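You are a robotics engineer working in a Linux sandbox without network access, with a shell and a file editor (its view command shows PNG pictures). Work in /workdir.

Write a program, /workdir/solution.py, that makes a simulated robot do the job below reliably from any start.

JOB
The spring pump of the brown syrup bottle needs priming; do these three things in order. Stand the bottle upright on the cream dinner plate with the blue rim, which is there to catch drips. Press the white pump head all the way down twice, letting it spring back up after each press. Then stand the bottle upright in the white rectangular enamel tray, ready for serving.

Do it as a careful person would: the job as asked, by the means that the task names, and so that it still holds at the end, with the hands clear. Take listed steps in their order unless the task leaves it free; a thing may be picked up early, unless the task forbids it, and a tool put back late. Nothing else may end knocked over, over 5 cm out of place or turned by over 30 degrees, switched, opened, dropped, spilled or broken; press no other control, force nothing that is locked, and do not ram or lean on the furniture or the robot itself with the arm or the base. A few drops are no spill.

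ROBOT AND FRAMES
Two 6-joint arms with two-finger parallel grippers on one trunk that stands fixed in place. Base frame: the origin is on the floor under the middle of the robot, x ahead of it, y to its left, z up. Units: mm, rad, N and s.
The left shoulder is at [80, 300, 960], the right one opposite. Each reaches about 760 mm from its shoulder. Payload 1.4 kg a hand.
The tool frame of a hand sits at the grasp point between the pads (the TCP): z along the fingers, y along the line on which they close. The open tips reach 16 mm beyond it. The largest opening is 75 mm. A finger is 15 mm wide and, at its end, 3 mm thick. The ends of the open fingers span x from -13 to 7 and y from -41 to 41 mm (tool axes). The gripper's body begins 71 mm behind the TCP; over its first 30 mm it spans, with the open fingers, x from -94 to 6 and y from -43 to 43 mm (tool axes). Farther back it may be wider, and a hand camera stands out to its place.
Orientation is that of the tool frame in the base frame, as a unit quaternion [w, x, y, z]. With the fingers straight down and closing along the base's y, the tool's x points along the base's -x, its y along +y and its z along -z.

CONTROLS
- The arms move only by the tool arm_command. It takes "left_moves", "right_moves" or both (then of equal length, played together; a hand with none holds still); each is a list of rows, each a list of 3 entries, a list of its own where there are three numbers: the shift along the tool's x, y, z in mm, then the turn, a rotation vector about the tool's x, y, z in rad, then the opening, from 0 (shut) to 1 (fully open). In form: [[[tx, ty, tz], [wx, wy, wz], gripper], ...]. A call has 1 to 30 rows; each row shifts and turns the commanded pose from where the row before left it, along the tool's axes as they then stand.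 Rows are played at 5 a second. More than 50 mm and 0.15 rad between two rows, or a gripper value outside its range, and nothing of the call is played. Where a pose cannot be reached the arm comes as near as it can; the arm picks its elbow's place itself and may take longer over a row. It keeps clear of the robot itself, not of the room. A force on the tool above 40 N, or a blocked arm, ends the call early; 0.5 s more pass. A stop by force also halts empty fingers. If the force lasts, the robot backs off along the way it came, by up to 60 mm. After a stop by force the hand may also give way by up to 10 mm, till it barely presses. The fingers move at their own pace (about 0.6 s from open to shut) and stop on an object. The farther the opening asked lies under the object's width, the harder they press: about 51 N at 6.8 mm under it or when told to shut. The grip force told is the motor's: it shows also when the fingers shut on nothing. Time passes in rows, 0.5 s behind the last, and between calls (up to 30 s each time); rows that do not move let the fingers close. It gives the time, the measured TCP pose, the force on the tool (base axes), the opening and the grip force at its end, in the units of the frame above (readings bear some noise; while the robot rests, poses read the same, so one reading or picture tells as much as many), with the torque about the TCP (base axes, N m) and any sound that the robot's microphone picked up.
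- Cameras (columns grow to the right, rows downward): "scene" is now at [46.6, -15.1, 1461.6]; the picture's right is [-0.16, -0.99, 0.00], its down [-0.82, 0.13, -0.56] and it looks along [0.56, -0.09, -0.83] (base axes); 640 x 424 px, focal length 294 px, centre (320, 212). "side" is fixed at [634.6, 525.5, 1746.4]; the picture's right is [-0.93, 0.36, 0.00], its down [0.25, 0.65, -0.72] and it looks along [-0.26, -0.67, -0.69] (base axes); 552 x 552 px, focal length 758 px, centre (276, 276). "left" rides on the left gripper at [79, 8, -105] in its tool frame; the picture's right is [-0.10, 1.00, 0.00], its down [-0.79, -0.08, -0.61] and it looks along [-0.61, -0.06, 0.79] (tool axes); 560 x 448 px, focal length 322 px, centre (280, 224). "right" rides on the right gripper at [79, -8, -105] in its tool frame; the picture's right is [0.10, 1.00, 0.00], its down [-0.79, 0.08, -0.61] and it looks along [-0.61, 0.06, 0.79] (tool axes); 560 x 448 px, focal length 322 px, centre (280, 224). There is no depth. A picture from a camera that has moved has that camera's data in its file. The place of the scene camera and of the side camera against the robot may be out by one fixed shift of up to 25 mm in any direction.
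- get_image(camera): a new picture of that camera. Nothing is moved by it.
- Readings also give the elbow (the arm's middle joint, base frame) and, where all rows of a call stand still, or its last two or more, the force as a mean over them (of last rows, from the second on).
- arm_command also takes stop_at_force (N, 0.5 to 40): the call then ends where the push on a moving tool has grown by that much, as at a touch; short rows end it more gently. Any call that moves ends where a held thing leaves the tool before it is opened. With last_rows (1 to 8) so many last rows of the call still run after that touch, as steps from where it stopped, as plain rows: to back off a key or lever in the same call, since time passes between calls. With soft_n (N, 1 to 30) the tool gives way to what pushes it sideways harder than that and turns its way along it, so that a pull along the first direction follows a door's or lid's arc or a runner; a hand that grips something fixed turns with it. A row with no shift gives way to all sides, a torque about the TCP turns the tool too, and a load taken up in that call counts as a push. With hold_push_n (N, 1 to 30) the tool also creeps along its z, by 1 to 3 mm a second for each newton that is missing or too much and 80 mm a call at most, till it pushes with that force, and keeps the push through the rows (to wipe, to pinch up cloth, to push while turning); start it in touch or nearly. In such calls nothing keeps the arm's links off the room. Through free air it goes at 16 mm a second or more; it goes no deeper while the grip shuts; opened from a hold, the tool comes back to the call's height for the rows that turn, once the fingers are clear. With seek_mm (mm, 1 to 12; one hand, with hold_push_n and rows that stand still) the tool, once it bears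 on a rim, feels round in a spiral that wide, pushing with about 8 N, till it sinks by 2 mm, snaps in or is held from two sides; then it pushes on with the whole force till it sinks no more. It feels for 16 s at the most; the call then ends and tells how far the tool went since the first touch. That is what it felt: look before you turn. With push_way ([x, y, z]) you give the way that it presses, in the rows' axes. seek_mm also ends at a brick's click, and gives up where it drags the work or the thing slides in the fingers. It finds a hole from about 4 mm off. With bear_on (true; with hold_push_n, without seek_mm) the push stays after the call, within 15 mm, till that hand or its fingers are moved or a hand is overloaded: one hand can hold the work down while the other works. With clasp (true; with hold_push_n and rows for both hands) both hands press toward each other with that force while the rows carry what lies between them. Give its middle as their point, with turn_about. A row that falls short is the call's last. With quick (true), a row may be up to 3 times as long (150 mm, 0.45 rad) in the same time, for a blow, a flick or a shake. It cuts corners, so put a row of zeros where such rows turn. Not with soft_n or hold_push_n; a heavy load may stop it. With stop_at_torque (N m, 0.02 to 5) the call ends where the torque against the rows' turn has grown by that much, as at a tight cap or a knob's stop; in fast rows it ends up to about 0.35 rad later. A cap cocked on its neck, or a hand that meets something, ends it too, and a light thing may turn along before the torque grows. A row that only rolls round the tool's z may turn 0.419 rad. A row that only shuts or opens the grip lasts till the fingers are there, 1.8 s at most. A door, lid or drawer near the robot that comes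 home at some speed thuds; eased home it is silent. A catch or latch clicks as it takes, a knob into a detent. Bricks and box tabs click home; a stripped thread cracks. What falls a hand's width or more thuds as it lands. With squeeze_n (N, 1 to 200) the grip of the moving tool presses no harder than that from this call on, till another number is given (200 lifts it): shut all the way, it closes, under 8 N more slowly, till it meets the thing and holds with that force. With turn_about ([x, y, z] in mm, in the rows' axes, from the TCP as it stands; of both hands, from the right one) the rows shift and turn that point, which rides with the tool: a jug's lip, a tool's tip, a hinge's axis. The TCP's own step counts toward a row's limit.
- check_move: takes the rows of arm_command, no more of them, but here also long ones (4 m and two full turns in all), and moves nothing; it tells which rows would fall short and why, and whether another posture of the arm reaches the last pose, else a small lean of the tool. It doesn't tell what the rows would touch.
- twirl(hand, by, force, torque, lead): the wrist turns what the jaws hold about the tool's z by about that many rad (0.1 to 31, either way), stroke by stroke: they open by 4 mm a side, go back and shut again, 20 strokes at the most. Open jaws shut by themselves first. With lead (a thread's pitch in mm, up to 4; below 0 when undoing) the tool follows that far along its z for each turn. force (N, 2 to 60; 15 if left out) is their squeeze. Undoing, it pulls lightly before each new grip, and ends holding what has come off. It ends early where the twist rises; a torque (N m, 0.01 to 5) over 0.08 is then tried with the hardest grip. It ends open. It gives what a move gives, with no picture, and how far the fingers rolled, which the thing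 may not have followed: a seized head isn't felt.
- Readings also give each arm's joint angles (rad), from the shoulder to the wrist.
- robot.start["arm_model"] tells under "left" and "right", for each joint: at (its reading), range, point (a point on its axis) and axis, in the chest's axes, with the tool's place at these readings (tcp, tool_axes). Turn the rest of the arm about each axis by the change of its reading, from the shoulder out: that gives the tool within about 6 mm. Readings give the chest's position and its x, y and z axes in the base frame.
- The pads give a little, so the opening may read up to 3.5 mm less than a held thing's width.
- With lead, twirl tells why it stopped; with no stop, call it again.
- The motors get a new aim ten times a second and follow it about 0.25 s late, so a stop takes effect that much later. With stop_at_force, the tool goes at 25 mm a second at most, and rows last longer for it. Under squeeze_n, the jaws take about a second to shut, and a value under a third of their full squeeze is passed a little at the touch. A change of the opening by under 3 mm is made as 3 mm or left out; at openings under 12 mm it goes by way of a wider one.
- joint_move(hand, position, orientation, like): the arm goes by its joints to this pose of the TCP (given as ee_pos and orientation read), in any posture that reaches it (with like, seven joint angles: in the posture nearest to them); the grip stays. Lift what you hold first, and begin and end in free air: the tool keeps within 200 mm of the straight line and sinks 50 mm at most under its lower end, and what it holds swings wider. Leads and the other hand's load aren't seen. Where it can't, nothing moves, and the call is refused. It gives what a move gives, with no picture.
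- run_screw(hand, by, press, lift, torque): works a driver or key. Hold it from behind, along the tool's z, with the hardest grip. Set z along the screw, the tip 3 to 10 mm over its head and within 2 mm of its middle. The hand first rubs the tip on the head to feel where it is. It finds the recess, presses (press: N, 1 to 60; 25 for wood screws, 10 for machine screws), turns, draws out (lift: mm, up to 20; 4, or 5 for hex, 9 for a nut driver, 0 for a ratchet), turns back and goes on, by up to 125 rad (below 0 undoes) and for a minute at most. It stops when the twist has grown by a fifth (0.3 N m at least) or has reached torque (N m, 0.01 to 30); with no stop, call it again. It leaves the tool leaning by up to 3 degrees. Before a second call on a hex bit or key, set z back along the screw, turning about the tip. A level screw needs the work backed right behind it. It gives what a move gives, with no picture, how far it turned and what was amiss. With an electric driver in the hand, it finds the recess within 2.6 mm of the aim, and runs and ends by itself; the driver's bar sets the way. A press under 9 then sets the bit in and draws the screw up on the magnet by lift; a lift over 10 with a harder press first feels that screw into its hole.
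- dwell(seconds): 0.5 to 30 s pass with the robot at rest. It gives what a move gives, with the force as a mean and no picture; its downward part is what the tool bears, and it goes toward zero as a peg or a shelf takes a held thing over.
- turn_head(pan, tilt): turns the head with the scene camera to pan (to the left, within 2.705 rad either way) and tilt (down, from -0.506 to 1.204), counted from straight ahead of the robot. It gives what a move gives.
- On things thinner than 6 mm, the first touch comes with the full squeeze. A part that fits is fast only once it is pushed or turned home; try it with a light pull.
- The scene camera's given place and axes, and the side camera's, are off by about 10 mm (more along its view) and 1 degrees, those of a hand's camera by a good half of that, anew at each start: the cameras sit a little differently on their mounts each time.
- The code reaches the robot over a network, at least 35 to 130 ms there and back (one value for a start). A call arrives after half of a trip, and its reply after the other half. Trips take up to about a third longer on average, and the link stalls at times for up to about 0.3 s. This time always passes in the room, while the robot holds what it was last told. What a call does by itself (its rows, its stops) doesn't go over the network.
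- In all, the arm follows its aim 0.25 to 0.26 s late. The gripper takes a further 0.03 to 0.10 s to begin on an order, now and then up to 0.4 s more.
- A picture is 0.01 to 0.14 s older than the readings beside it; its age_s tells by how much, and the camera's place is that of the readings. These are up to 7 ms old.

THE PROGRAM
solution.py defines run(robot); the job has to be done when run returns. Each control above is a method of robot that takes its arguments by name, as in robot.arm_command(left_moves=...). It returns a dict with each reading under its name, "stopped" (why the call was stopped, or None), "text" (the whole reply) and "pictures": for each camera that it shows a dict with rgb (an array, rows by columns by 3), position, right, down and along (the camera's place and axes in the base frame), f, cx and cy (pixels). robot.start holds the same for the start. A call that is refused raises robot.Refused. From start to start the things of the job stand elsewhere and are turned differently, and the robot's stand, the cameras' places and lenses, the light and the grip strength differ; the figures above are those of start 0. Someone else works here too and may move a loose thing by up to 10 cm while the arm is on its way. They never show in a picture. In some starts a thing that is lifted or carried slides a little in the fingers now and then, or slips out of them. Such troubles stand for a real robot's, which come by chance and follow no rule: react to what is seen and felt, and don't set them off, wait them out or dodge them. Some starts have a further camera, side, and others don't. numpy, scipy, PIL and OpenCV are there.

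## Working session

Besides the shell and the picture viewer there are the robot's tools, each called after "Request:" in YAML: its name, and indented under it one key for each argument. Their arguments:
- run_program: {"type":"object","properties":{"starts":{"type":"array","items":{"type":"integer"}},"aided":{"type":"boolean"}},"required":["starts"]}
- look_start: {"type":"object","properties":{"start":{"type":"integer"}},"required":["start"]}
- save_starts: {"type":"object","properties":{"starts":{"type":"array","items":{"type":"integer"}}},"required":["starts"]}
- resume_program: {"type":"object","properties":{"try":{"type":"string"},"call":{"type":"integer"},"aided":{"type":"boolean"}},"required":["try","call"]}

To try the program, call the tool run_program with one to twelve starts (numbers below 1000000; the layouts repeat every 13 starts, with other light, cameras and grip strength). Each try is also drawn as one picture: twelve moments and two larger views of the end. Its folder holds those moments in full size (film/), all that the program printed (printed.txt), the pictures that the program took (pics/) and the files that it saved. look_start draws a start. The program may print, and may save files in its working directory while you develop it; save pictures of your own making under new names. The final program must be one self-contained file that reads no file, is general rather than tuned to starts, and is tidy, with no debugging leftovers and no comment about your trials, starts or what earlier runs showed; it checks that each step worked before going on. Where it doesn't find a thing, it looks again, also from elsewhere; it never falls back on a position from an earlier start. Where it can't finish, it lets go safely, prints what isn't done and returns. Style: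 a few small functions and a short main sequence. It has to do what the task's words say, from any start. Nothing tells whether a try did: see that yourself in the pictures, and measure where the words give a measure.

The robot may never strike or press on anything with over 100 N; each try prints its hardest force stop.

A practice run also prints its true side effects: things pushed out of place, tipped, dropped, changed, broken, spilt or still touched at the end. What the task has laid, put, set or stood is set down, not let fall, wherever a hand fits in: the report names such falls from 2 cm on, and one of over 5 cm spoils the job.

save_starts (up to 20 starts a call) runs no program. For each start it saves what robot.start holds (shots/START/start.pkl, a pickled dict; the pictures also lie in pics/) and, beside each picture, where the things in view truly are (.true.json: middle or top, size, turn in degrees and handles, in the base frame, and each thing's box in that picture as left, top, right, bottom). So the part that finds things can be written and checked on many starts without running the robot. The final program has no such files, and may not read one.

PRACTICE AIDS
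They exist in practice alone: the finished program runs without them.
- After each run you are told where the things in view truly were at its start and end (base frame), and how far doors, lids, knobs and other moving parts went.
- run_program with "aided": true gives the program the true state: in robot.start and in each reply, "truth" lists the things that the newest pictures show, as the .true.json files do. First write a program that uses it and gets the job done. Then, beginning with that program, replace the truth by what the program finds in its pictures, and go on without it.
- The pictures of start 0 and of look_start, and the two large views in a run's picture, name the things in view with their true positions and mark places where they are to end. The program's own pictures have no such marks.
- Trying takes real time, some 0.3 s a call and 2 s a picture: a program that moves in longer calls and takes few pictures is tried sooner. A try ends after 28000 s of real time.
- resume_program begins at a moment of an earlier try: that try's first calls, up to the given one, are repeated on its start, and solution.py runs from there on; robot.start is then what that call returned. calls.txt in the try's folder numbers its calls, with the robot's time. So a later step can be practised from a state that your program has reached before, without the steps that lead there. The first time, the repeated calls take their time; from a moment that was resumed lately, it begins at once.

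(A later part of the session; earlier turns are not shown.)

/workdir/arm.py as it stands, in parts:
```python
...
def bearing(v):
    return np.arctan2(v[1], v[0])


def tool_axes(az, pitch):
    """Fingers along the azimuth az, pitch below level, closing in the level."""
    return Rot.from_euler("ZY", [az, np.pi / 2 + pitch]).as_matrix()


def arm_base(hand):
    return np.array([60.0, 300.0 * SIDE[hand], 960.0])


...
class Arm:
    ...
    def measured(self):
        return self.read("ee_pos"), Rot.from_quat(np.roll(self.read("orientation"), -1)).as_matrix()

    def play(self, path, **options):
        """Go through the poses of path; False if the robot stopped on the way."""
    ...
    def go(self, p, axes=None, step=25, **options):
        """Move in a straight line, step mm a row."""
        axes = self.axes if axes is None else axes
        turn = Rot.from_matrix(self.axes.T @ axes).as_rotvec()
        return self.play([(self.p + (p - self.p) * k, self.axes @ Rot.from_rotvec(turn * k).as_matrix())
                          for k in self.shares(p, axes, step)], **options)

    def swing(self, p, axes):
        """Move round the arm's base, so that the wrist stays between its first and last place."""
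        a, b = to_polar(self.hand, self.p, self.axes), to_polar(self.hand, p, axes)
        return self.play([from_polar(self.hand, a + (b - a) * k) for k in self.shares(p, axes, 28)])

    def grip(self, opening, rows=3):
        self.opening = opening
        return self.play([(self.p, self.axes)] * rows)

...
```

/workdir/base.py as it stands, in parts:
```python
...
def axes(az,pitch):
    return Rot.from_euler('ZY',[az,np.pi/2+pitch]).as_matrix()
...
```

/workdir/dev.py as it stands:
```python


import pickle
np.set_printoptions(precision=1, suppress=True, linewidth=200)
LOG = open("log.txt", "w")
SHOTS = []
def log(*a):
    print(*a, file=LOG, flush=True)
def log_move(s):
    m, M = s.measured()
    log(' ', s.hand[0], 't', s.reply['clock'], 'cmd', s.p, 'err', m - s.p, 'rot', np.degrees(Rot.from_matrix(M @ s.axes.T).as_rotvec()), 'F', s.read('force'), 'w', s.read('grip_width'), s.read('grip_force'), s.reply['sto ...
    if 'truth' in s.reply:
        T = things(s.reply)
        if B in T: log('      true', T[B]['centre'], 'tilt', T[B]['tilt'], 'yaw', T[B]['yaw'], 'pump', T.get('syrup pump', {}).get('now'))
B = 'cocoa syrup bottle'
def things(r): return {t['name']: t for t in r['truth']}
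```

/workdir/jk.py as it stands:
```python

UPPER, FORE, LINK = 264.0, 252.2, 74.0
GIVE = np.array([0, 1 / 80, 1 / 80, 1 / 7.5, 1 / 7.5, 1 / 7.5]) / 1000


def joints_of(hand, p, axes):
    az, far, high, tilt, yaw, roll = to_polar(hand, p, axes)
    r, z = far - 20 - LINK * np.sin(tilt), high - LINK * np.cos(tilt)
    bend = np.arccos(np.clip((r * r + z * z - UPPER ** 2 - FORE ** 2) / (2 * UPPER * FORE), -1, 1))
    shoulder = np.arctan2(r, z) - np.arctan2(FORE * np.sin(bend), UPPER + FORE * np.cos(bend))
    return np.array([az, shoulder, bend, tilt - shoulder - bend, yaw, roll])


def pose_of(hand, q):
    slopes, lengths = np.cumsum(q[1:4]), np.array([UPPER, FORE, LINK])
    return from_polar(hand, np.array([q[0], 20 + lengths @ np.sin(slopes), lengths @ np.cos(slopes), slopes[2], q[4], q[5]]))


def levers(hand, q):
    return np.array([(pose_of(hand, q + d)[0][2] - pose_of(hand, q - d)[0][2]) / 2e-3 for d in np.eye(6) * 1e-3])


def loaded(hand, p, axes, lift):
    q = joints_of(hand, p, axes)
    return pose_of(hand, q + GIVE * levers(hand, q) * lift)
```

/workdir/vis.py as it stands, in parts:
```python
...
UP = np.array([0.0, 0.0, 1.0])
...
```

View /workdir/pics/v1.png

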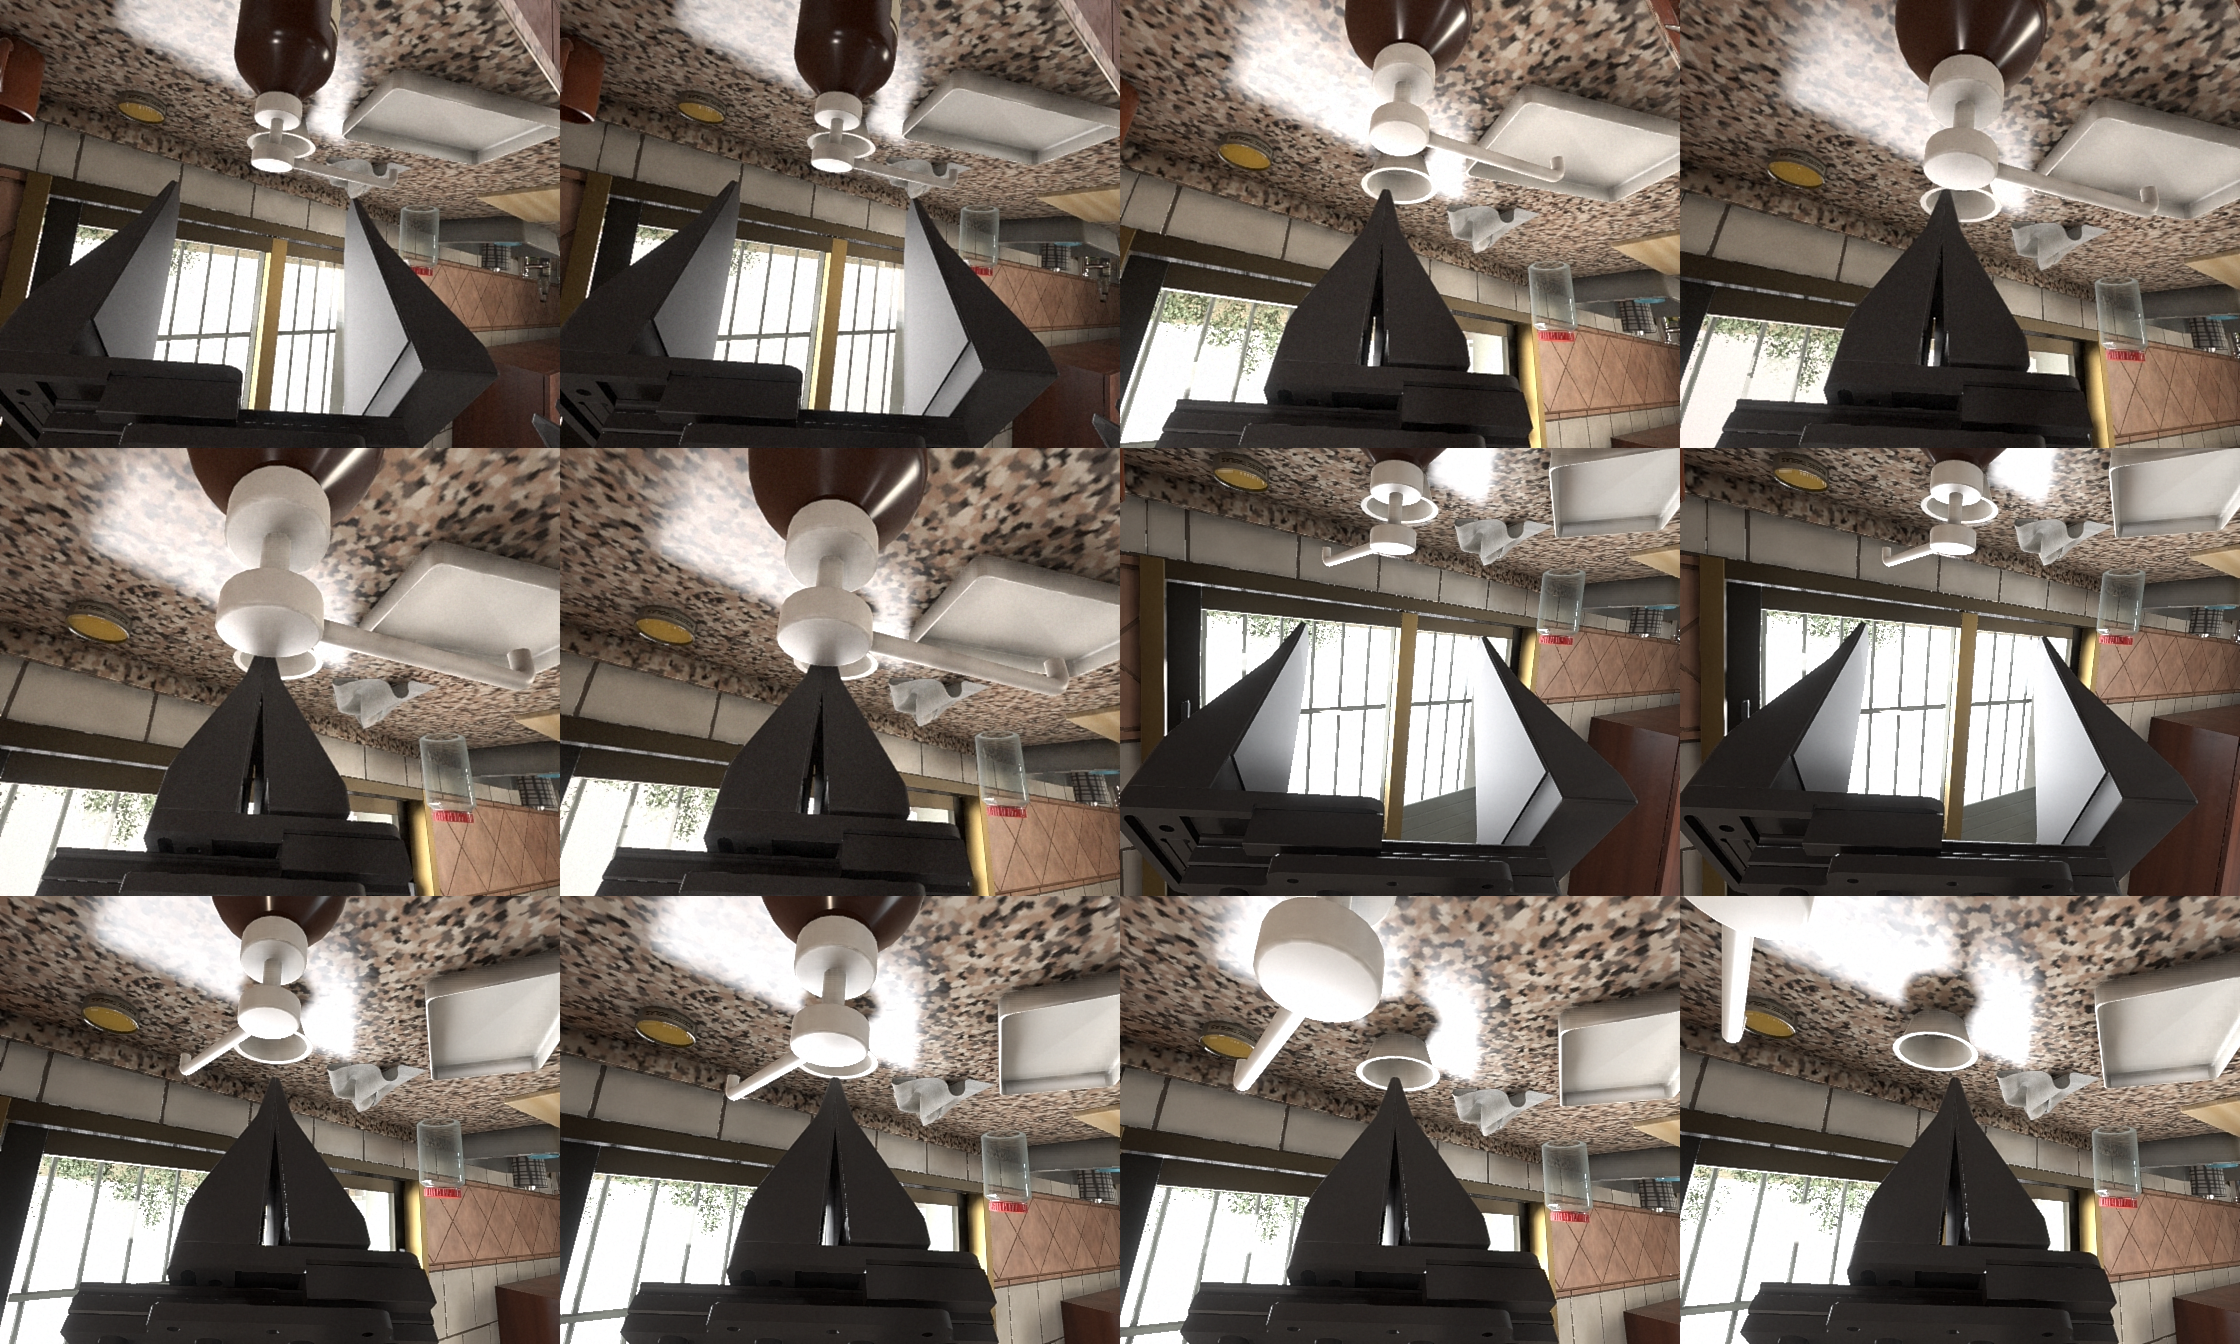

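```bash
cd /workdir && sed -n 14,22p runs/005_start2/calls.txt
cat > mini.py <<'E'

class Mini(Arm):
    def __init__(self, robot, hand):
        self.robot, self.hand = robot, hand
        self.reply = robot.dwell(seconds=0.5)
        self.p, self.axes = self.measured(); self.opening = 0.0

def jl(a, q0):
    qm = joints_of(a.hand, *a.measured()); qc = joints_of(a.hand, a.p, a.axes)
    log('      dq', np.degrees(qc - qm), 'drift', np.degrees(qm - q0), 'lever', levers(a.hand, qm), 'pos', a.measured()[0] - pose_of(a.hand, q0)[0])
E
cat > exp3.py <<'E'

def run(robot):
    a = Mini(robot, 'right')
    p0, R0 = a.p.copy(), a.axes.copy(); q0 = joints_of(a.hand, p0, R0)
    for F in range(1, 9):
        log('F', F); a.go(*loaded(a.hand, p0, R0, F), step=5); jl(a, q0)
    F = 8
    for dz in (20, 40, 60, 80):
        log('up', dz); a.go(*loaded(a.hand, p0 + dz * UP, R0, F), step=8); jl(a, q0)
    log('still'); a.grip(0, rows=10); jl(a, q0)
    for dz in (75, 70, 60, 40):
        log('down', dz); a.go(*loaded(a.hand, p0 + dz * UP, R0, F), step=2); jl(a, q0)
E
cat vis.py arm.py jk.py dev.py mini.py exp3.py > solution.py
```

```text
14 20.5 s get_image
15 22.5 s arm_command
16 22.6 s get_image
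17 23.8 s arm_command
18 23.9 s get_image
19 25.9 s arm_command
20 25.9 s get_image
21 26.4 s get_image
22 28.2 s arm_command
```

Request:
resume_program:
  try: "005_start2"
  call: 19
  aided: true

```text
start 2: the program ran to its end; ended at 97 s after 19 calls; force stops 0; side effects: syrup pump is still touched; picture: runs/007_start2/film.png
truly, at the start (base frame, mm): cocoa syrup bottle middle [501.0, 35.0, 977.0], turned 20.0 degrees; dirty plate middle [606.0, -176.0, 912.0], turned 163.0 degrees; syrup pump middle [509.0, 13.0, 1080.0], slid to -0.0 (shut 0.0, open 16.0); enamel tray middle [494.0, 437.0, 915.0], turned -83.0 degrees; right window cupboard door middle [408.0, -304.0, 504.0], turned to 0.0 degrees (shut 0.0, open 88.0); top kitchen drawer middle [610.0, 573.0, 752.0], slid to 0.0 (shut 0.0, open 432.0); left window cupboard door middle [408.0, 139.0, 503.0], turned to 0.0 degrees (shut 0.0, open 100.0)
truly, at the end (base frame, mm): cocoa syrup bottle middle [494.0, 10.0, 985.0], turned 37.0 degrees; dirty plate middle [606.0, -176.0, 912.0], turned 163.0 degrees; syrup pump middle [518.0, 17.0, 1088.0], slid to -0.0 (shut 0.0, open 16.0); enamel tray middle [494.0, 437.0, 915.0], turned -83.0 degrees; white tub middle [800.0, 191.0, 925.0], turned -90.0 degrees; tin of board oil middle [860.0, -100.0, 911.0], turned -90.0 degrees
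truly, parts that move: syrup pump slides from 0 (shut) to 16 (open) mm: -0 at the start, -0 to 0.4 on the way, -0 at the end; right window cupboard door turns from 0 (shut) to 88 (open) degrees: 0 at the start, 0 to 0 on the way, 0 at the end; top kitchen drawer slides from 0 (shut) to 432 (open) mm: 0 at the start, 0 to 0 on the way, 0 at the end; left window cupboard door turns from 0 (shut) to 100 (open) degrees: 0 at the start, 0 to 0 on the way, 0 at the end
```

```bash
cd /workdir && cut -c1-220 runs/007_start2/log.txt
```

```text
F 1
  r t 28.1 cmd [ 507.3   38.3 1065.5] err [ -1.8  -1.3 -12.4] rot [-1.7  1.7  0. ] F [-4.4 -3.  -0.1] w 34.7 56.3  
      true [501.0, 35.0, 977.0] tilt 0 yaw 20.0 pump -0.0
      dq [-0.  -0.4 -0.3 -1.6 -0.   0.1] drift [ 0.  -0.  -0.  -0.1  0.1 -0. ] lever [   0.  -535.5 -458.8 -222.5    7.3    4. ] pos [-0.1  0.1  0.5]
F 2
  r t 29.3 cmd [ 508.6   39.4 1078.5] err [ -2.6  -2.9 -24.7] rot [-3.2  3.4  0. ] F [-3.2 -1.1 -1.1] w 34.7 57.2  
      true [501.0, 35.0, 977.0] tilt 0 yaw 20.0 pump -0.0
      dq [ 0.  -0.7 -0.6 -3.3  0.1  0.1] drift [-0.  -0.1 -0.  -0.1  0.  -0. ] lever [   0.  -535.6 -459.  -222.6    7.2    4. ] pos [ 0.4 -0.4  1.2]
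F 3
  r t 30.5 cmd [ 509.6   40.1 1091.6] err [ -3.2  -3.6 -37.2] rot [-4.7  5.1  0.1] F [-3.8 -3.  -4.2] w 34.7 56.6  
      true [501.0, 35.0, 977.0] tilt 0 yaw 20.0 pump -0.0
      dq [ 0.1 -1.1 -0.9 -4.9  0.1  0. ] drift [-0.1 -0.  -0.1 -0.2  0.   0.1] lever [   0.  -535.9 -459.3 -222.8    7.     4.1] pos [ 0.8 -0.4  1.8]
F 4
  r t 31.7 cmd [ 510.3   40.6 1104.7] err [ -4.3  -3.1 -49.8] rot [-6.4  6.6  0.3] F [-0.9 -1.1 -1.4] w 34.7 57.2  
      true [502.0, 36.0, 977.0] tilt 0 yaw 20.0 pump -0.0
      dq [-0.  -1.5 -1.3 -6.2  0.2  0.2] drift [ 0.  -0.  -0.  -0.6 -0.  -0.1] lever [   0.  -536.2 -459.4 -223.1    6.7    4.1] pos [0.4 0.6 2.3]
F 5
  r t 32.9 cmd [ 510.7   40.8 1117.9] err [ -4.3  -2.7 -62.2] rot [-7.8  8.1  0.4] F [-1.4 -1.3 -3.9] w 34.7 57.0  
      true [502.0, 36.0, 977.0] tilt 0 yaw 20.0 pump -0.0
      dq [-0.  -2.  -1.6 -7.5  0.4  0.2] drift [ 0.   0.1 -0.  -0.9 -0.1 -0. ] lever [   0.  -536.9 -459.8 -223.6    6.4    4.2] pos [0.8 1.2 3.1]
F 6
  r t 34.6 cmd [ 510.7   40.6 1131.2] err [ -4.8  -1.7 -77.6] rot [-9.6  9.9  0.8] F [ 0.7 -0.1 -0.1] w 34.7 56.4 stopped in row 3 (right hand): the arm was blocked; the commanded pose is now the measured one 
      true [502.0, 37.0, 977.0] tilt 0 yaw 21.0 pump -0.0
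      dq [0. 0. 0. 0. 0. 0.] drift [ 0.   0.2  0.2 -1.2 -0.4 -0.1] lever [   0.  -537.1 -459.4 -223.8    6.4    4.1] pos [0.3 2.  1. ]
F 7
  r t 39.0 cmd [ 510.4   40.2 1144.4] err [ -2.5  -2.3 -83.3] rot [-9.9 10.4  0.5] F [  0.3  -0.6 -10.5] w 34.7 56.6  
      true [504.0, 39.0, 981.0] tilt 2 yaw 20.0 pump -0.0
      dq [ 0.2 -2.6 -2.7 -8.9  0.6  0.1] drift [-0.2 -0.   0.4 -2.9 -0.2  0.1] lever [   0.  -538.  -461.4 -225.7    4.6    4.9] pos [2.3 1.  8.5]
F 8
  r t 40.7 cmd [ 509.8   39.4 1157.7] err [  -4.1   -0.  -104.3] rot [-12.7  13.1   0.9] F [-0.3  0.  -1.3] w 34.9 56.8 stopped in row 3 (right hand): the arm was blocked; the commanded pose is now the measured one 
      true [502.0, 38.0, 977.0] tilt 0 yaw 21.0 pump -0.0
      dq [0. 0. 0. 0. 0. 0.] drift [ 0.1  0.3  0.5 -1.9 -0.3  0. ] lever [   0.  -537.2 -459.2 -224.2    6.1    4.4] pos [0.1 2.5 0.8]
up 20
  r t 45.0 cmd [ 508.4   38.1 1178.2] err [  -4.    -3.8 -123.5] rot [-14.5  15.4   0.1] F [ 0.6  0.  -2.2] w 34.9 57.2 stopped in row 16 (right hand): the arm was blocked; the commanded pose is now the measured one 
      true [497.0, 31.0, 978.0] tilt 2 yaw 20.0 pump -0.0
      dq [0. 0. 0. 0. 0. 0.] drift [-0.  -0.6 -1.3  3.7  0.3  0.2] lever [   0.  -532.9 -459.  -219.9    9.2    3.5] pos [-1.2 -2.6  2.1]
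up 40
  r t 49.8 cmd [ 507.    36.8 1198.5] err [  -4.5   -6.5 -127.4] rot [-14.6  15.6  -0.1] F [ 0.5  1.  -4.1] w 34.7 56.9 stopped in row 18 (right hand): the arm was blocked; the commanded pose is now the measured one 
      true [494.0, 27.0, 994.0] tilt 3 yaw 20.0 pump -0.0
      dq [0. 0. 0. 0. 0. 0.] drift [-0.2 -2.5 -3.   7.4  0.4  0.2] lever [   0.  -528.9 -463.1 -219.5    9.5    3.5] pos [-3.1 -6.6 18.5]
up 60
  r t 55.2 cmd [ 505.6   35.4 1218.7] err [ -1.1  -4.1 -89.1] rot [-9.  10.2 -0.6] F [ 1.1  1.4 -3.6] w 37.7 56.0 stopped in row 19 (right hand): the arm was blocked; the commanded pose is now the measured one 
      true [482.0, 7.0, 1036.0] tilt 19 yaw 33.0 pump 0.4
      dq [0. 0. 0. 0. 0. 0.] drift [-0.1 -5.  -6.5  5.9  1.   0.6] lever [   0.  -531.  -476.7 -227.5    1.6    6.1] pos [-1.1 -5.6 77. ]
up 80
  r t 58.8 cmd [ 504.1   34.1 1238.8] err [  0.7  -2.8 -29.4] rot [-1.9  2.6 -0.4] F [ -0.7   0.5 -13.1] w 30.9 57.4  
      true [510.0, 25.0, 1108.0] tilt 6 yaw 37.0 pump -0.0
      dq [ 0.2  0.3 -3.9  0.2 -0.2 -0.4] drift [ -0.2  -6.9 -13.    3.9   0.6   0.6] lever [   0.  -531.3 -485.3 -233.1   -9.3    9.2] pos [ -0.8  -5.6 156.8]
still
  r t 62.0 cmd [ 504.1   34.1 1238.8] err [  1.   -0.8 -96.2] rot [-10.   11.6  -0.4] F [ 0.4 -0.1 -4.2] w 30.9 56.7 stopped in row 10 (right hand): the arm was blocked; the commanded pose is now the measured one 
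      true [496.0, 13.0, 1045.0] tilt 13 yaw 37.0 pump -0.0
      dq [0. 0. 0. 0. 0. 0.] drift [ -0.1  -4.9 -11.4  12.4   0.8   0.9] lever [   0.  -532.8 -477.6 -226.1    3.6    5.7] pos [-0.5 -3.6 90. ]
down 75
  r t 69.1 cmd [ 504.7   34.  1202.1] err [ -0.7  -0.2 -90.8] rot [-9.4 10.8 -0.1] F [ 0.6  0.6 -4.9] w 30.9 56.9 stopped in row 30 (right hand): the arm was blocked; the commanded pose is now the measured one 
      true [491.0, 9.0, 1016.0] tilt 17 yaw 37.0 pump -0.0
      dq [0. 0. 0. 0. 0. 0.] drift [ 0.  -3.6 -9.6 13.8  0.7  1. ] lever [   0.  -532.2 -471.5 -221.3    8.1    4.5] pos [-1.6 -3.1 58.7]
down 70
  r t 76.2 cmd [ 504.4   34.3 1171. ] err [ -5.4  -2.7 -83.8] rot [-8.6 10.5  0.4] F [ 0.4  0.  -4.3] w 30.9 57.2 stopped in row 30 (right hand): the arm was blocked; the commanded pose is now the measured one 
      true [482.0, 3.0, 994.0] tilt 19 yaw 38.0 pump -0.0
      dq [0. 0. 0. 0. 0. 0.] drift [-0.  -3.4 -7.7 15.5  0.1  1.5] lever [   0.  -527.1 -465.5 -216.7   11.6    3.8] pos [-6.6 -5.3 34.6]
down 60
  r t 83.3 cmd [ 501.9   33.3 1145.2] err [ -4.9  -1.4 -67. ] rot [-6.4  8.4  0.4] F [-1.1  1.3 -3.5] w 30.8 57.1 stopped in row 30 (right hand): the arm was blocked; the commanded pose is now the measured one 
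      true [482.0, 4.0, 985.0] tilt 18 yaw 38.0 pump -0.0
      dq [0. 0. 0. 0. 0. 0.] drift [ 0.  -3.4 -6.1 14.4 -0.1  2.1] lever [   0.  -525.8 -463.9 -216.3   11.9    4.1] pos [-8.6 -5.  25.6]
down 40
  r t 90.0 cmd [ 501.4   34.1 1131.3] err [ -0.7   0.8 -39.2] rot [-3.8  4.3  0.3] F [ 1.  2. -7.] w 30.8 57.5  
      true [492.0, 12.0, 994.0] tilt 14 yaw 38.0 pump -0.0
  r t 97.1 cmd [ 505.8   36.2 1184.4] err [  -2.6   -1.7 -104. ] rot [-11.5  12.6  -0.2] F [-0.5  0.7 -4.3] w 30.8 57.2 stopped in row 30 (right hand): the arm was blocked; the commanded pose is now the measured one 
      true [494.0, 10.0, 985.0] tilt 15 yaw 37.0 pump -0.0
      dq [0. 0. 0. 0. 0. 0.] drift [ 0.1 -2.4 -4.   7.1  0.7  0.7] lever [   0.  -532.  -465.8 -221.1    8.1    4.3] pos [-2.4 -2.4 27.8]
```

```bash
cd /workdir && cat > exp3.py <<'E'

def run(robot):
    a = Mini(robot, 'right')
    p0, R0 = a.p.copy(), a.axes.copy(); q0 = joints_of(a.hand, p0, R0)
    def back():
        a.go(p0, R0, step=8); a.p, a.axes = p0, R0
    for name, opt in (('soft', dict(soft_n=30)), ('stop', dict(stop_at_force=40)), ('quick', dict(quick=True)), ('torque', dict(stop_at_torque=5)), ('plain', {})):
        log('==', name)
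        a.go(*loaded(a.hand, p0, R0, 4.6), step=6)
        for F in (5.0, 5.2, 5.4, 5.6, 5.8, 6.0, 6.2):
            log('F', F)
            if not a.go(*loaded(a.hand, p0, R0, F), step=5, **opt): break
        back()
    log('== joint')
    p, R = loaded(a.hand, p0, R0, 6.2)
    try:
        a.reply = robot.joint_move(hand='right', position=p.tolist(), orientation=np.roll(Rot.from_matrix(R).as_quat(), 1).tolist())
        a.p, a.axes = p, R; log_move(a); log(a.reply['text'][:300])
        a.reply = robot.dwell(seconds=1); log_move(a)
    except robot.Refused as e: log('refused', e)
E
cat vis.py arm.py jk.py dev.py mini.py exp3.py > solution.py
```

```text
(no output)
```

Request:
resume_program:
  try: "005_start2"
  call: 19
  aided: true

```text
start 2: the program ran to its end; ended at 68 s after 35 calls; force stops 0; side effects: syrup bottle is still touched; picture: runs/008_start2/film.png
truly, at the start (base frame, mm): cocoa syrup bottle middle [501.0, 35.0, 977.0], turned 20.0 degrees; dirty plate middle [606.0, -176.0, 912.0], turned 163.0 degrees; syrup pump middle [509.0, 13.0, 1080.0], slid to -0.0 (shut 0.0, open 16.0); enamel tray middle [494.0, 437.0, 915.0], turned -83.0 degrees; right window cupboard door middle [408.0, -304.0, 504.0], turned to 0.0 degrees (shut 0.0, open 88.0); top kitchen drawer middle [610.0, 573.0, 752.0], slid to 0.0 (shut 0.0, open 432.0); left window cupboard door middle [408.0, 139.0, 503.0], turned to 0.0 degrees (shut 0.0, open 100.0)
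truly, at the end (base frame, mm): cocoa syrup bottle middle [504.0, 38.0, 981.0], turned 20.0 degrees; dirty plate middle [606.0, -176.0, 912.0], turned 163.0 degrees; syrup pump middle [511.0, 15.0, 1084.0], slid to -0.0 (shut 0.0, open 16.0); enamel tray middle [494.0, 437.0, 915.0], turned -83.0 degrees; white tub middle [800.0, 191.0, 925.0], turned -90.0 degrees; tin of board oil middle [860.0, -100.0, 911.0], turned -90.0 degrees
truly, parts that move: syrup pump slides from 0 (shut) to 16 (open) mm: -0 at the start, -0 to -0 on the way, -0 at the end; right window cupboard door turns from 0 (shut) to 88 (open) degrees: 0 at the start, 0 to 0 on the way, 0 at the end; top kitchen drawer slides from 0 (shut) to 432 (open) mm: 0 at the start, 0 to 0 on the way, 0 at the end; left window cupboard door turns from 0 (shut) to 100 (open) degrees: 0 at the start, 0 to 0 on the way, 0 at the end
```

```bash
cd /workdir && grep -v "true \[" runs/008_start2/log.txt | cut -c1-190 
```

```text
== soft
  r t 29.7 cmd [ 510.6   40.7 1112.6] err [ -4.4  -4.  -57.4] rot [-7.2  7.6  0.1] F [-1.6  0.1 -2.6] w 34.7 56.9  
F 5.0
  r t 30.7 cmd [ 510.7   40.8 1117.9] err [ -4.6  -3.9 -62.4] rot [-7.9  8.3  0.1] F [-2.  -0.4 -3.4] w 34.7 57.2  
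F 5.2
  r t 31.5 cmd [ 510.7   40.8 1120.6] err [ -4.7  -3.8 -65. ] rot [-8.2  8.6  0.3] F [-2.1 -2.3 -5.3] w 34.7 56.9  
F 5.4
  r t 32.3 cmd [ 510.7   40.8 1123.2] err [ -4.   -3.4 -67.1] rot [-8.4  8.7  0.4] F [-2.2 -1.4 -5. ] w 34.7 56.6  
F 5.6
  r t 33.1 cmd [ 510.8   40.7 1125.9] err [ -4.2  -2.9 -69.8] rot [-8.7  9.1  0.7] F [-2.5 -1.6 -5. ] w 34.7 57.1  
F 5.8
  r t 34.3 cmd [ 510.7   40.7 1128.5] err [ -4.7  -1.3 -75. ] rot [-9.2  9.5  0.8] F [ 0.6 -0.3 -0.2] w 34.7 56.6 stopped in row 1 (right hand): the arm was blocked; the commanded pose is no
  r t 35.1 cmd [ 505.6   36.9 1052.6] err [0.9 1.7 1.1] rot [ 0.5 -0.6  0.5] F [2.2 1.8 0.5] w 34.7 56.6  
== stop
  r t 37.9 cmd [ 510.6   40.7 1112.6] err [ -3.6  -2.4 -56.7] rot [-6.7  7.2  0.3] F [ 1.4  0.3 -4.8] w 34.7 56.7  
F 5.0
  r t 38.9 cmd [ 510.7   40.8 1117.9] err [ -3.4  -2.9 -61.7] rot [-7.4  8.   0.3] F [ 2.7  2.  -3.5] w 34.7 56.7  
F 5.2
  r t 39.7 cmd [ 510.7   40.8 1120.6] err [ -3.6  -2.7 -64.4] rot [-7.8  8.3  0.4] F [ 1.7  1.4 -3.8] w 34.7 56.8  
F 5.4
  r t 40.5 cmd [ 510.7   40.8 1123.2] err [ -3.9  -2.6 -66.6] rot [-7.9  8.6  0.4] F [ 3.   1.9 -5.2] w 34.7 57.2  
F 5.6
  r t 41.2 cmd [ 510.8   40.7 1125.9] err [ -3.7  -2.7 -69.4] rot [-8.3  9.   0.4] F [-1.1 -0.6 -5.9] w 34.7 56.9  
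F 5.8
  r t 42.5 cmd [ 510.7   40.7 1128.5] err [ -4.5  -1.3 -74.8] rot [-9.1  9.6  0.9] F [ 0.4  0.7 -0.2] w 34.7 56.4 stopped in row 1 (right hand): the arm was blocked; the commanded pose is no
  r t 43.3 cmd [ 505.6   36.9 1052.6] err [0.5 2.4 1.2] rot [ 0.6 -0.6  0.4] F [2.6 0.6 0.8] w 34.7 56.4  
== quick
  r t 46.0 cmd [ 510.6   40.7 1112.6] err [ -3.9  -2.4 -56.8] rot [-6.8  7.3  0.3] F [ 0.  -0.9 -5. ] w 34.7 56.9  
F 5.0
  r t 47.0 cmd [ 510.7   40.8 1117.9] err [ -3.5  -3.4 -61.6] rot [-7.4  7.9  0.2] F [ 1.6  1.6 -4.1] w 34.7 56.9  
F 5.2
  r t 47.8 cmd [ 510.7   40.8 1120.6] err [ -4.3  -2.5 -64.2] rot [-7.8  8.3  0.4] F [ 0.9  0.7 -5.8] w 34.7 57.1  
F 5.4
  r t 48.6 cmd [ 510.7   40.8 1123.2] err [ -3.5  -3.2 -66.9] rot [-8.   8.6  0.3] F [-0.2  0.  -4.9] w 34.7 56.9  
F 5.6
  r t 49.9 cmd [ 510.8   40.7 1125.9] err [ -4.6  -1.9 -72.3] rot [-8.8  9.2  0.6] F [0.7 0.7 0.2] w 34.7 57.1 stopped in row 1 (right hand): the arm was blocked; the commanded pose is now t
  r t 50.7 cmd [ 505.6   36.9 1052.6] err [0.8 1.4 1.1] rot [ 0.5 -0.6  0.2] F [ 2.5  1.8 -0.1] w 34.7 56.9  
== torque
  r t 53.5 cmd [ 510.6   40.7 1112.6] err [ -3.9  -2.9 -56.3] rot [-6.7  7.2  0.3] F [ 2.   1.8 -4. ] w 34.7 57.1  
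F 5.0
  r t 54.5 cmd [ 510.7   40.8 1117.9] err [ -3.8  -3.1 -61.5] rot [-7.4  7.9  0.4] F [ 0.5  0.3 -5.3] w 34.7 56.9  
F 5.2
  r t 55.3 cmd [ 510.7   40.8 1120.6] err [ -3.7  -3.2 -64.2] rot [-7.7  8.3  0.3] F [ 0.1  1.8 -6.8] w 34.7 56.8  
F 5.4
  r t 56.1 cmd [ 510.7   40.8 1123.2] err [ -3.1  -3.8 -66.5] rot [-8.   8.5  0.3] F [ 4.5  5.9 -3.2] w 34.7 56.8  
F 5.6
  r t 56.9 cmd [ 510.8   40.7 1125.9] err [ -3.4  -3.5 -69.2] rot [-8.3  8.9  0.3] F [ 1.3  1.6 -5.5] w 34.7 56.8  
F 5.8
  r t 58.2 cmd [ 510.7   40.7 1128.5] err [ -4.4  -2.2 -74.9] rot [-9.1  9.5  0.8] F [ 0.7 -0.9  0.1] w 34.7 56.8 stopped in row 1 (right hand): the arm was blocked; the commanded pose is no
  r t 59.0 cmd [ 505.6   36.9 1052.6] err [0.4 1.7 0.9] rot [ 0.6 -0.4  0.3] F [-0.3 -1.2 -2. ] w 34.7 57.3  
== plain
  r t 61.7 cmd [ 510.6   40.7 1112.6] err [ -3.8  -3.1 -57. ] rot [-6.8  7.4  0. ] F [-0.5 -1.  -5.4] w 34.7 56.7  
F 5.0
  r t 62.7 cmd [ 510.7   40.8 1117.9] err [ -3.5  -3.7 -62. ] rot [-7.4  8.   0. ] F [ 0.9  1.5 -4.3] w 34.7 56.6  
F 5.2
  r t 63.5 cmd [ 510.7   40.8 1120.6] err [ -3.1  -4.2 -64.6] rot [-7.8  8.5  0.1] F [-4.2 -4.2 -7. ] w 34.7 56.8  
F 5.4
  r t 64.8 cmd [ 510.7   40.8 1123.2] err [ -4.5  -2.8 -69.8] rot [-8.7  9.   0.4] F [-0.3  0.2 -0.4] w 34.7 57.0 stopped in row 1 (right hand): the arm was blocked; the commanded pose is no
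  r t 65.6 cmd [ 505.6   36.9 1052.6] err [1.2 0.7 0.9] rot [ 0.4 -0.4  0.1] F [ 0.   0.7 -1. ] w 34.7 56.7  
== joint
  r t 66.4 cmd [ 510.7   40.6 1133.8] err [ -2.6  -2.8 -73.5] rot [-8.9  9.4  0.3] F [ 2.3  2.5 -5.7] w 34.7 57.6  
clock: 66.4
left_ee_pos: [329.2, 301.0, 1308.5]
left_orientation: [0.643, 0.0, 0.766, 0.002]
left_force: [-0.4, -0.2, 0.0]
left_wrist_torque: [0.02, -0.05, -0.02]
left_grip_width: 75.0
left_grip_force: 0.1
left_joint angles: [-0.005, -0.51, 0.0, 1.382, 0.873, 1.566, -0.003]
left_elbow: [-49.1, 299.0
  r t 68.0 cmd [ 510.7   40.6 1133.8] err [ -3.2  -2.3 -73.5] rot [-8.9  9.4  0.3] F [ 0.   0.2 -6.2] w 34.7 56.5  
```

```bash
cd /workdir && cat > exp3.py <<'E'

def jm(a, p, R):
    a.reply = a.robot.joint_move(hand=a.hand, position=p.tolist(), orientation=np.roll(Rot.from_matrix(R).as_quat(), 1).tolist())
    a.p, a.axes = p, R; log_move(a)

def run(robot):
    a = Mini(robot, 'left')
    P = np.array([590, 210, 900.]); az = bearing(P - arm_base('left')); R0 = tool_axes(az, 0.95)
    a.swing(P + 120 * UP, R0); a.go(P + 45 * UP, step=10)
    for k in range(12):
        a.go(a.p - 5 * UP, step=5)
        if a.measured()[0][2] - a.p[2] > 10: break
    p0 = a.p + 6 * UP; a.go(p0); q0 = joints_of(a.hand, *a.measured())
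    def back():
        a.go(p0 + 5 * UP, R0, step=8); a.go(p0, R0, step=8)
    log('== steps')
    for F in (4, 8, 10, 11, 12, 13, 14, 15, 16):
        log('F', F)
        ok = a.go(*loaded(a.hand, p0, R0, -F), step=8); jl(a, q0)
        if not ok: break
    back()
    for top in (15, 20, 28):
        log('== one call', top)
        a.play([loaded(a.hand, p0, R0, -F) for F in np.interp(np.arange(1, 29), [0, 12, 17, 28], [0, top, top, 0])]); jl(a, q0)
        back()
    log('== hold')
    for k in range(3):
        a.play([(a.p, a.axes)] * 15, hold_push_n=20, push_way=(a.axes.T @ -UP).tolist(), bear_on=True); jl(a, q0)
        log(a.reply['text'].split('clock')[0][:300], a.reply['text'][-300:])
E
cat vis.py arm.py jk.py dev.py mini.py exp3.py > solution.py
```

```text
(no output)
```

Request:
resume_program:
  try: "005_start2"
  call: 19

```text
start 2: the program ran to its end; ended at 88 s after 35 calls; force stops 0; side effects: syrup bottle is still touched; picture: runs/009_start2/film.png
truly, at the start (base frame, mm): cocoa syrup bottle middle [501.0, 35.0, 977.0], turned 20.0 degrees; dirty plate middle [606.0, -176.0, 912.0], turned 163.0 degrees; syrup pump middle [509.0, 13.0, 1080.0], slid to -0.0 (shut 0.0, open 16.0); enamel tray middle [494.0, 437.0, 915.0], turned -83.0 degrees; right window cupboard door middle [408.0, -304.0, 504.0], turned to 0.0 degrees (shut 0.0, open 88.0); top kitchen drawer middle [610.0, 573.0, 752.0], slid to 0.0 (shut 0.0, open 432.0); left window cupboard door middle [408.0, 139.0, 503.0], turned to 0.0 degrees (shut 0.0, open 100.0)
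truly, at the end (base frame, mm): cocoa syrup bottle middle [501.0, 35.0, 977.0], turned 20.0 degrees; dirty plate middle [606.0, -176.0, 912.0], turned 163.0 degrees; syrup pump middle [509.0, 13.0, 1080.0], slid to -0.0 (shut 0.0, open 16.0); enamel tray middle [494.0, 437.0, 915.0], turned -83.0 degrees; white tub middle [800.0, 191.0, 925.0], turned -90.0 degrees; window cloth middle [799.0, 407.0, 915.0], its own corners [[888.0, 492.0, 911.0], [857.0, 383.0, 901.0], [746.0, 310.0, 902.0], [671.0, 448.0, 901.0]], 38% lying open; top kitchen drawer middle [610.0, 573.0, 752.0], slid to 0.0 (shut 0.0, open 432.0); tin of board oil middle [860.0, -100.0, 911.0], turned -90.0 degrees
truly, parts that move: syrup pump slides from 0 (shut) to 16 (open) mm: -0 at the start, -0 to -0 on the way, -0 at the end; right window cupboard door turns from 0 (shut) to 88 (open) degrees: 0 at the start, 0 to 0 on the way, 0 at the end; top kitchen drawer slides from 0 (shut) to 432 (open) mm: 0 at the start, 0 to 0 on the way, 0 at the end; left window cupboard door turns from 0 (shut) to 100 (open) degrees: 0 at the start, 0 to 0 on the way, 0 at the end
```

```bash
cd /workdir && grep -v "true \[" runs/009_start2/log.txt | cut -c1-190 | tail -n +6
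```

```text
  l t 36.8 cmd [590. 210. 925.] err [ 1.8 -1.4 -0.3] rot [-0.   0.4  0.1] F [ 5.5 -0.6  0.4] w 0.0 42.9  
  l t 37.8 cmd [590. 210. 920.] err [ 1.4 -0.7  0.1] rot [-0.   0.4  0.1] F [10.  -0.8  2.7] w 0.0 43.3  
  l t 38.8 cmd [590. 210. 915.] err [ 1.6 -1.2  1.6] rot [-0.1  0.2  0.2] F [ 4.4 -0.5  0.5] w 0.0 43.1  
  l t 39.9 cmd [590. 210. 910.] err [ 1.5 -2.1  2.7] rot [-0.  0. -0.] F [ 8.9 -1.8  1.4] w 0.0 42.6  
  l t 40.8 cmd [590. 210. 905.] err [ 1.5 -1.1  7.2] rot [-0.1 -0.1  0.1] F [ 6.8 -0.9  3.2] w 0.0 43.6  
  l t 41.8 cmd [590. 210. 900.] err [ 1.4 -1.5 11.8] rot [-0.1 -0.4  0.1] F [ 5.3 -0.3  4.5] w 0.0 43.0  
  l t 42.7 cmd [590. 210. 906.] err [ 1.5 -1.3  6. ] rot [-0.1 -0.4  0.1] F [0.1 1.2 0.4] w 0.0 43.0  
== steps
F 4
  l t 44.3 cmd [571.2 213.2 881.7] err [19.5 -4.  29.4] rot [-1.  -5.7  0.1] F [-2.6 -0.3  3.1] w 0.0 43.2  
      dq [0.1 1.5 2.1 2.1 0.  0.2] drift [ 0.1  0.1 -0.2  0.4  0.1  0. ] lever [   0.  -518.4 -354.1 -104.3    0.    -0.1] pos [-0.8  0.5 -0.9]
F 8
  l t 45.9 cmd [551.1 216.6 859.6] err [38.8 -8.  50.5] rot [ -1.9 -11.1  -0. ] F [1.8 0.8 9.2] w 0.0 42.7  
      dq [0.2 3.  2.8 5.4 0.  0.1] drift [-0.   0.1  0.1  0.3  0.1  0.1] lever [   0.  -517.7 -353.5 -103.8   -0.    -0. ] pos [-1.6 -0.1 -1.9]
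F 10
  l t 47.0 cmd [540.6 218.4 849.4] err [48.4 -9.7 60. ] rot [ -2.3 -13.8   0. ] F [-3.2  1.1  9.1] w 0.0 43.0  
      dq [0.2 3.9 3.1 7.1 0.2 0.1] drift [-0.1  0.   0.3  0.2 -0.1  0.1] lever [   0.  -516.8 -353.  -103.4   -0.3    0. ] pos [-2.5  0.  -2.6]
F 11
  l t 48.0 cmd [535.3 219.3 844.5] err [ 53.6 -10.1  64.7] rot [ -2.5 -15.2   0. ] F [ 2.5 -0.4 10.7] w 0.0 42.9  
      dq [0.1 4.3 3.2 7.9 0.1 0.1] drift [-0.  -0.   0.4  0.2 -0.   0.1] lever [   0.  -516.6 -352.9 -103.4   -0.3    0. ] pos [-2.6  0.5 -2.8]
F 12
  l t 49.0 cmd [529.9 220.2 839.8] err [ 58.4 -10.4  69.1] rot [ -2.9 -16.4   0.1] F [ 0.7 -0.9 10.5] w 0.0 43.3  
      dq [ 0.   4.6  3.6  8.4 -0.   0.2] drift [0.1 0.  0.3 0.5 0.1 0. ] lever [   0.  -515.9 -352.  -102.4    0.1   -0.1] pos [-3.2  1.1 -3.1]
F 13
  l t 50.0 cmd [524.4 221.1 835.2] err [ 63.8 -12.1  73.5] rot [ -3.  -17.7   0. ] F [ 1.7  1.  13. ] w 0.0 43.1  
      dq [0.2 4.9 4.1 9.  0.1 0.1] drift [-0.   0.1  0.1  0.7 -0.   0.1] lever [   0.  -516.  -351.6 -102.    -0.2    0. ] pos [-3.3  0.3 -3.3]
F 14
  l t 51.0 cmd [518.9 222.1 830.7] err [ 69.1 -12.9  77.6] rot [ -3.2 -19.1   0. ] F [-0.8  0.6 13. ] w 0.0 43.5  
      dq [0.1 5.3 4.2 9.9 0.1 0.1] drift [-0.   0.1  0.3  0.6 -0.   0.1] lever [   0.  -515.8 -351.5 -102.    -0.2    0. ] pos [-3.5  0.5 -3.7]
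F 15
  l t 52.5 cmd [513.3 223.  826.5] err [ 80.8 -14.5  86.5] rot [ -3.8 -22.1   0.1] F [ 0.9 -0.4 -0.7] w 0.0 43.5 stopped in row 2 (left hand): the arm was blocked (hand on something outside)
      dq [0. 0. 0. 0. 0. 0.] drift [ 0.  -0.   0.1 -0.8  0.1  0. ] lever [   0.  -521.9 -358.2 -108.5    0.1   -0.1] pos [ 2.6 -0.2  1. ]
  l t 53.3 cmd [590. 210. 911.] err [ 0.9 -0.6  1. ] rot [-0.1 -0.3  0.1] F [ 4.2 -1.2  1.2] w 0.0 43.1  
  l t 54.0 cmd [590. 210. 906.] err [1.3 0.4 5.5] rot [-0.  -0.3  0.2] F [0.  0.8 2.7] w 0.0 43.0  
== one call 15
  l t 60.2 cmd [590. 210. 906.] err [ 0.9 -0.7  5.7] rot [-0.1 -0.6  0.1] F [-1.8  0.6 -0.5] w 0.0 43.0  
      dq [ 0.1  0.5  0.3 -0.2  0.1  0.1] drift [ 0.1 -0.3  0.6 -0.5  0.   0.1] lever [   0.  -518.6 -355.8 -106.2   -0.1   -0. ] pos [-0.6  0.6 -0.3]
  l t 61.0 cmd [590. 210. 911.] err [-0.2  0.   0.6] rot [ 0.  -0.2  0.1] F [-4.4  0.8 -1.1] w 0.0 42.9  
  l t 61.8 cmd [590. 210. 906.] err [-0.3 -0.2  5.5] rot [ 0.  -0.2  0.1] F [ 0.8 -0.3  1.8] w 0.0 43.5  
== one call 20
  l t 68.2 cmd [590. 210. 906.] err [-0.8  0.8  5.7] rot [-0.1 -0.4  0.1] F [-6.5  0.8  0.6] w 0.0 43.4  
      dq [-0.1  0.8 -0.2 -0.2 -0.   0. ] drift [ 0.2 -0.6  1.1 -0.5  0.1  0.2] lever [   0.  -516.7 -355.1 -105.6    0.1   -0. ] pos [-2.3  2.1 -0.3]
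  l t 69.0 cmd [590. 210. 911.] err [-5.6  0.4  0.8] rot [0.2 1.  0. ] F [-7.6  1.4 -1. ] w 0.0 42.5  
  l t 69.8 cmd [590. 210. 906.] err [-5.7  1.1  5.8] rot [0.1 1.  0.1] F [-1.4 -0.2  2.9] w 0.0 42.8  
== one call 28
  l t 76.0 cmd [590. 210. 906.] err [-5.8 -0.2  5.8] rot [ 0.   0.7 -0. ] F [-4.4  0.7  2. ] w 0.0 42.7  
      dq [ 0.1  1.  -0.1 -1.6 -0.   0.1] drift [ 0.  -0.9  1.   0.9  0.1  0.1] lever [   0.  -511.9 -351.2 -101.5    0.1   -0.1] pos [-7.3  1.1 -0.2]
  l t 76.8 cmd [590. 210. 911.] err [-5.6  1.6  0.8] rot [-0.   0.7  0.1] F [-6.6  0.9 -1. ] w 0.0 43.3  
  l t 77.5 cmd [590. 210. 906.] err [-5.7  1.4  5.5] rot [-0.   0.7  0.1] F [-2.5 -0.2  2.7] w 0.0 42.8  
== hold
  l t 81.1 cmd [590. 210. 906.] err [-6.   0.9  3.3] rot [-0.3 -1.6  0.1] F [-7.4  1.4 17.8] w 0.0 43.1  
      dq [ 0.   3.  -4.9  3.5  0.   0.1] drift [ 0.1 -2.8  5.8 -4.2  0.1  0.1] lever [   0.  -511.5 -358.1 -110.4    0.    -0. ] pos [-7.5  2.2 -2.7]
 754, 0.295, 0.0, 1.871, -0.469, 1.969, 0.141]
right_elbow: [131.1, -233.8, 1213.1]
left joints allow a turn about the tool's z of: [2.094, -2.094]
chest position: [-0.7, 0.1, 960.1]
chest axes: [[1.0, 0.0, 0.0006], [0.0, 1.0, 0.0], [-0.0006, 0.0, 1.0]]
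head pan, tilt: [-0.002, 0.848]
stops so far: 1
  l t 84.7 cmd [590. 210. 906.] err [-6.   0.9  2.9] rot [-0.4 -1.8  0. ] F [-11.    2.2  21.2] w 0.0 43.0  
      dq [-0.   3.2 -5.3  4.1 -0.1  0.1] drift [ 0.2 -3.   6.2 -4.7  0.2  0.1] lever [   0.  -511.5 -358.7 -111.2    0.3   -0.1] pos [-7.5  2.2 -3.1]
 295, 0.0, 1.871, -0.469, 1.969, 0.141]
right_elbow: [131.1, -233.8, 1213.1]
left joints allow a turn about the tool's z of: [2.094, -2.094]
chest position: [-0.8, 0.1, 960.1]
chest axes: [[1.0, 0.0, 0.0008], [0.0, 1.0, 0.0001], [-0.0008, -0.0001, 1.0]]
head pan, tilt: [-0.002, 0.848]
stops so far: 1
  l t 88.3 cmd [590. 210. 906.] err [-5.9  0.8  2.5] rot [-0.5 -2.   0. ] F [-10.2   2.3  22.2] w 0.0 43.0  
      dq [-0.   3.2 -5.6  4.4 -0.1  0.1] drift [ 0.1 -3.   6.5 -5.1  0.2  0.1] lever [   0.  -511.6 -359.  -111.8    0.3   -0.1] pos [-7.4  2.1 -3.5]
 95, 0.0, 1.871, -0.469, 1.969, 0.141]
right_elbow: [131.1, -233.8, 1213.1]
left joints allow a turn about the tool's z of: [2.094, -2.094]
chest position: [-0.8, -0.0, 960.1]
chest axes: [[1.0, 0.0, 0.0008], [0.0, 1.0, 0.0001], [-0.0008, -0.0001, 1.0]]
head pan, tilt: [-0.002, 0.848]
stops so far: 1
```

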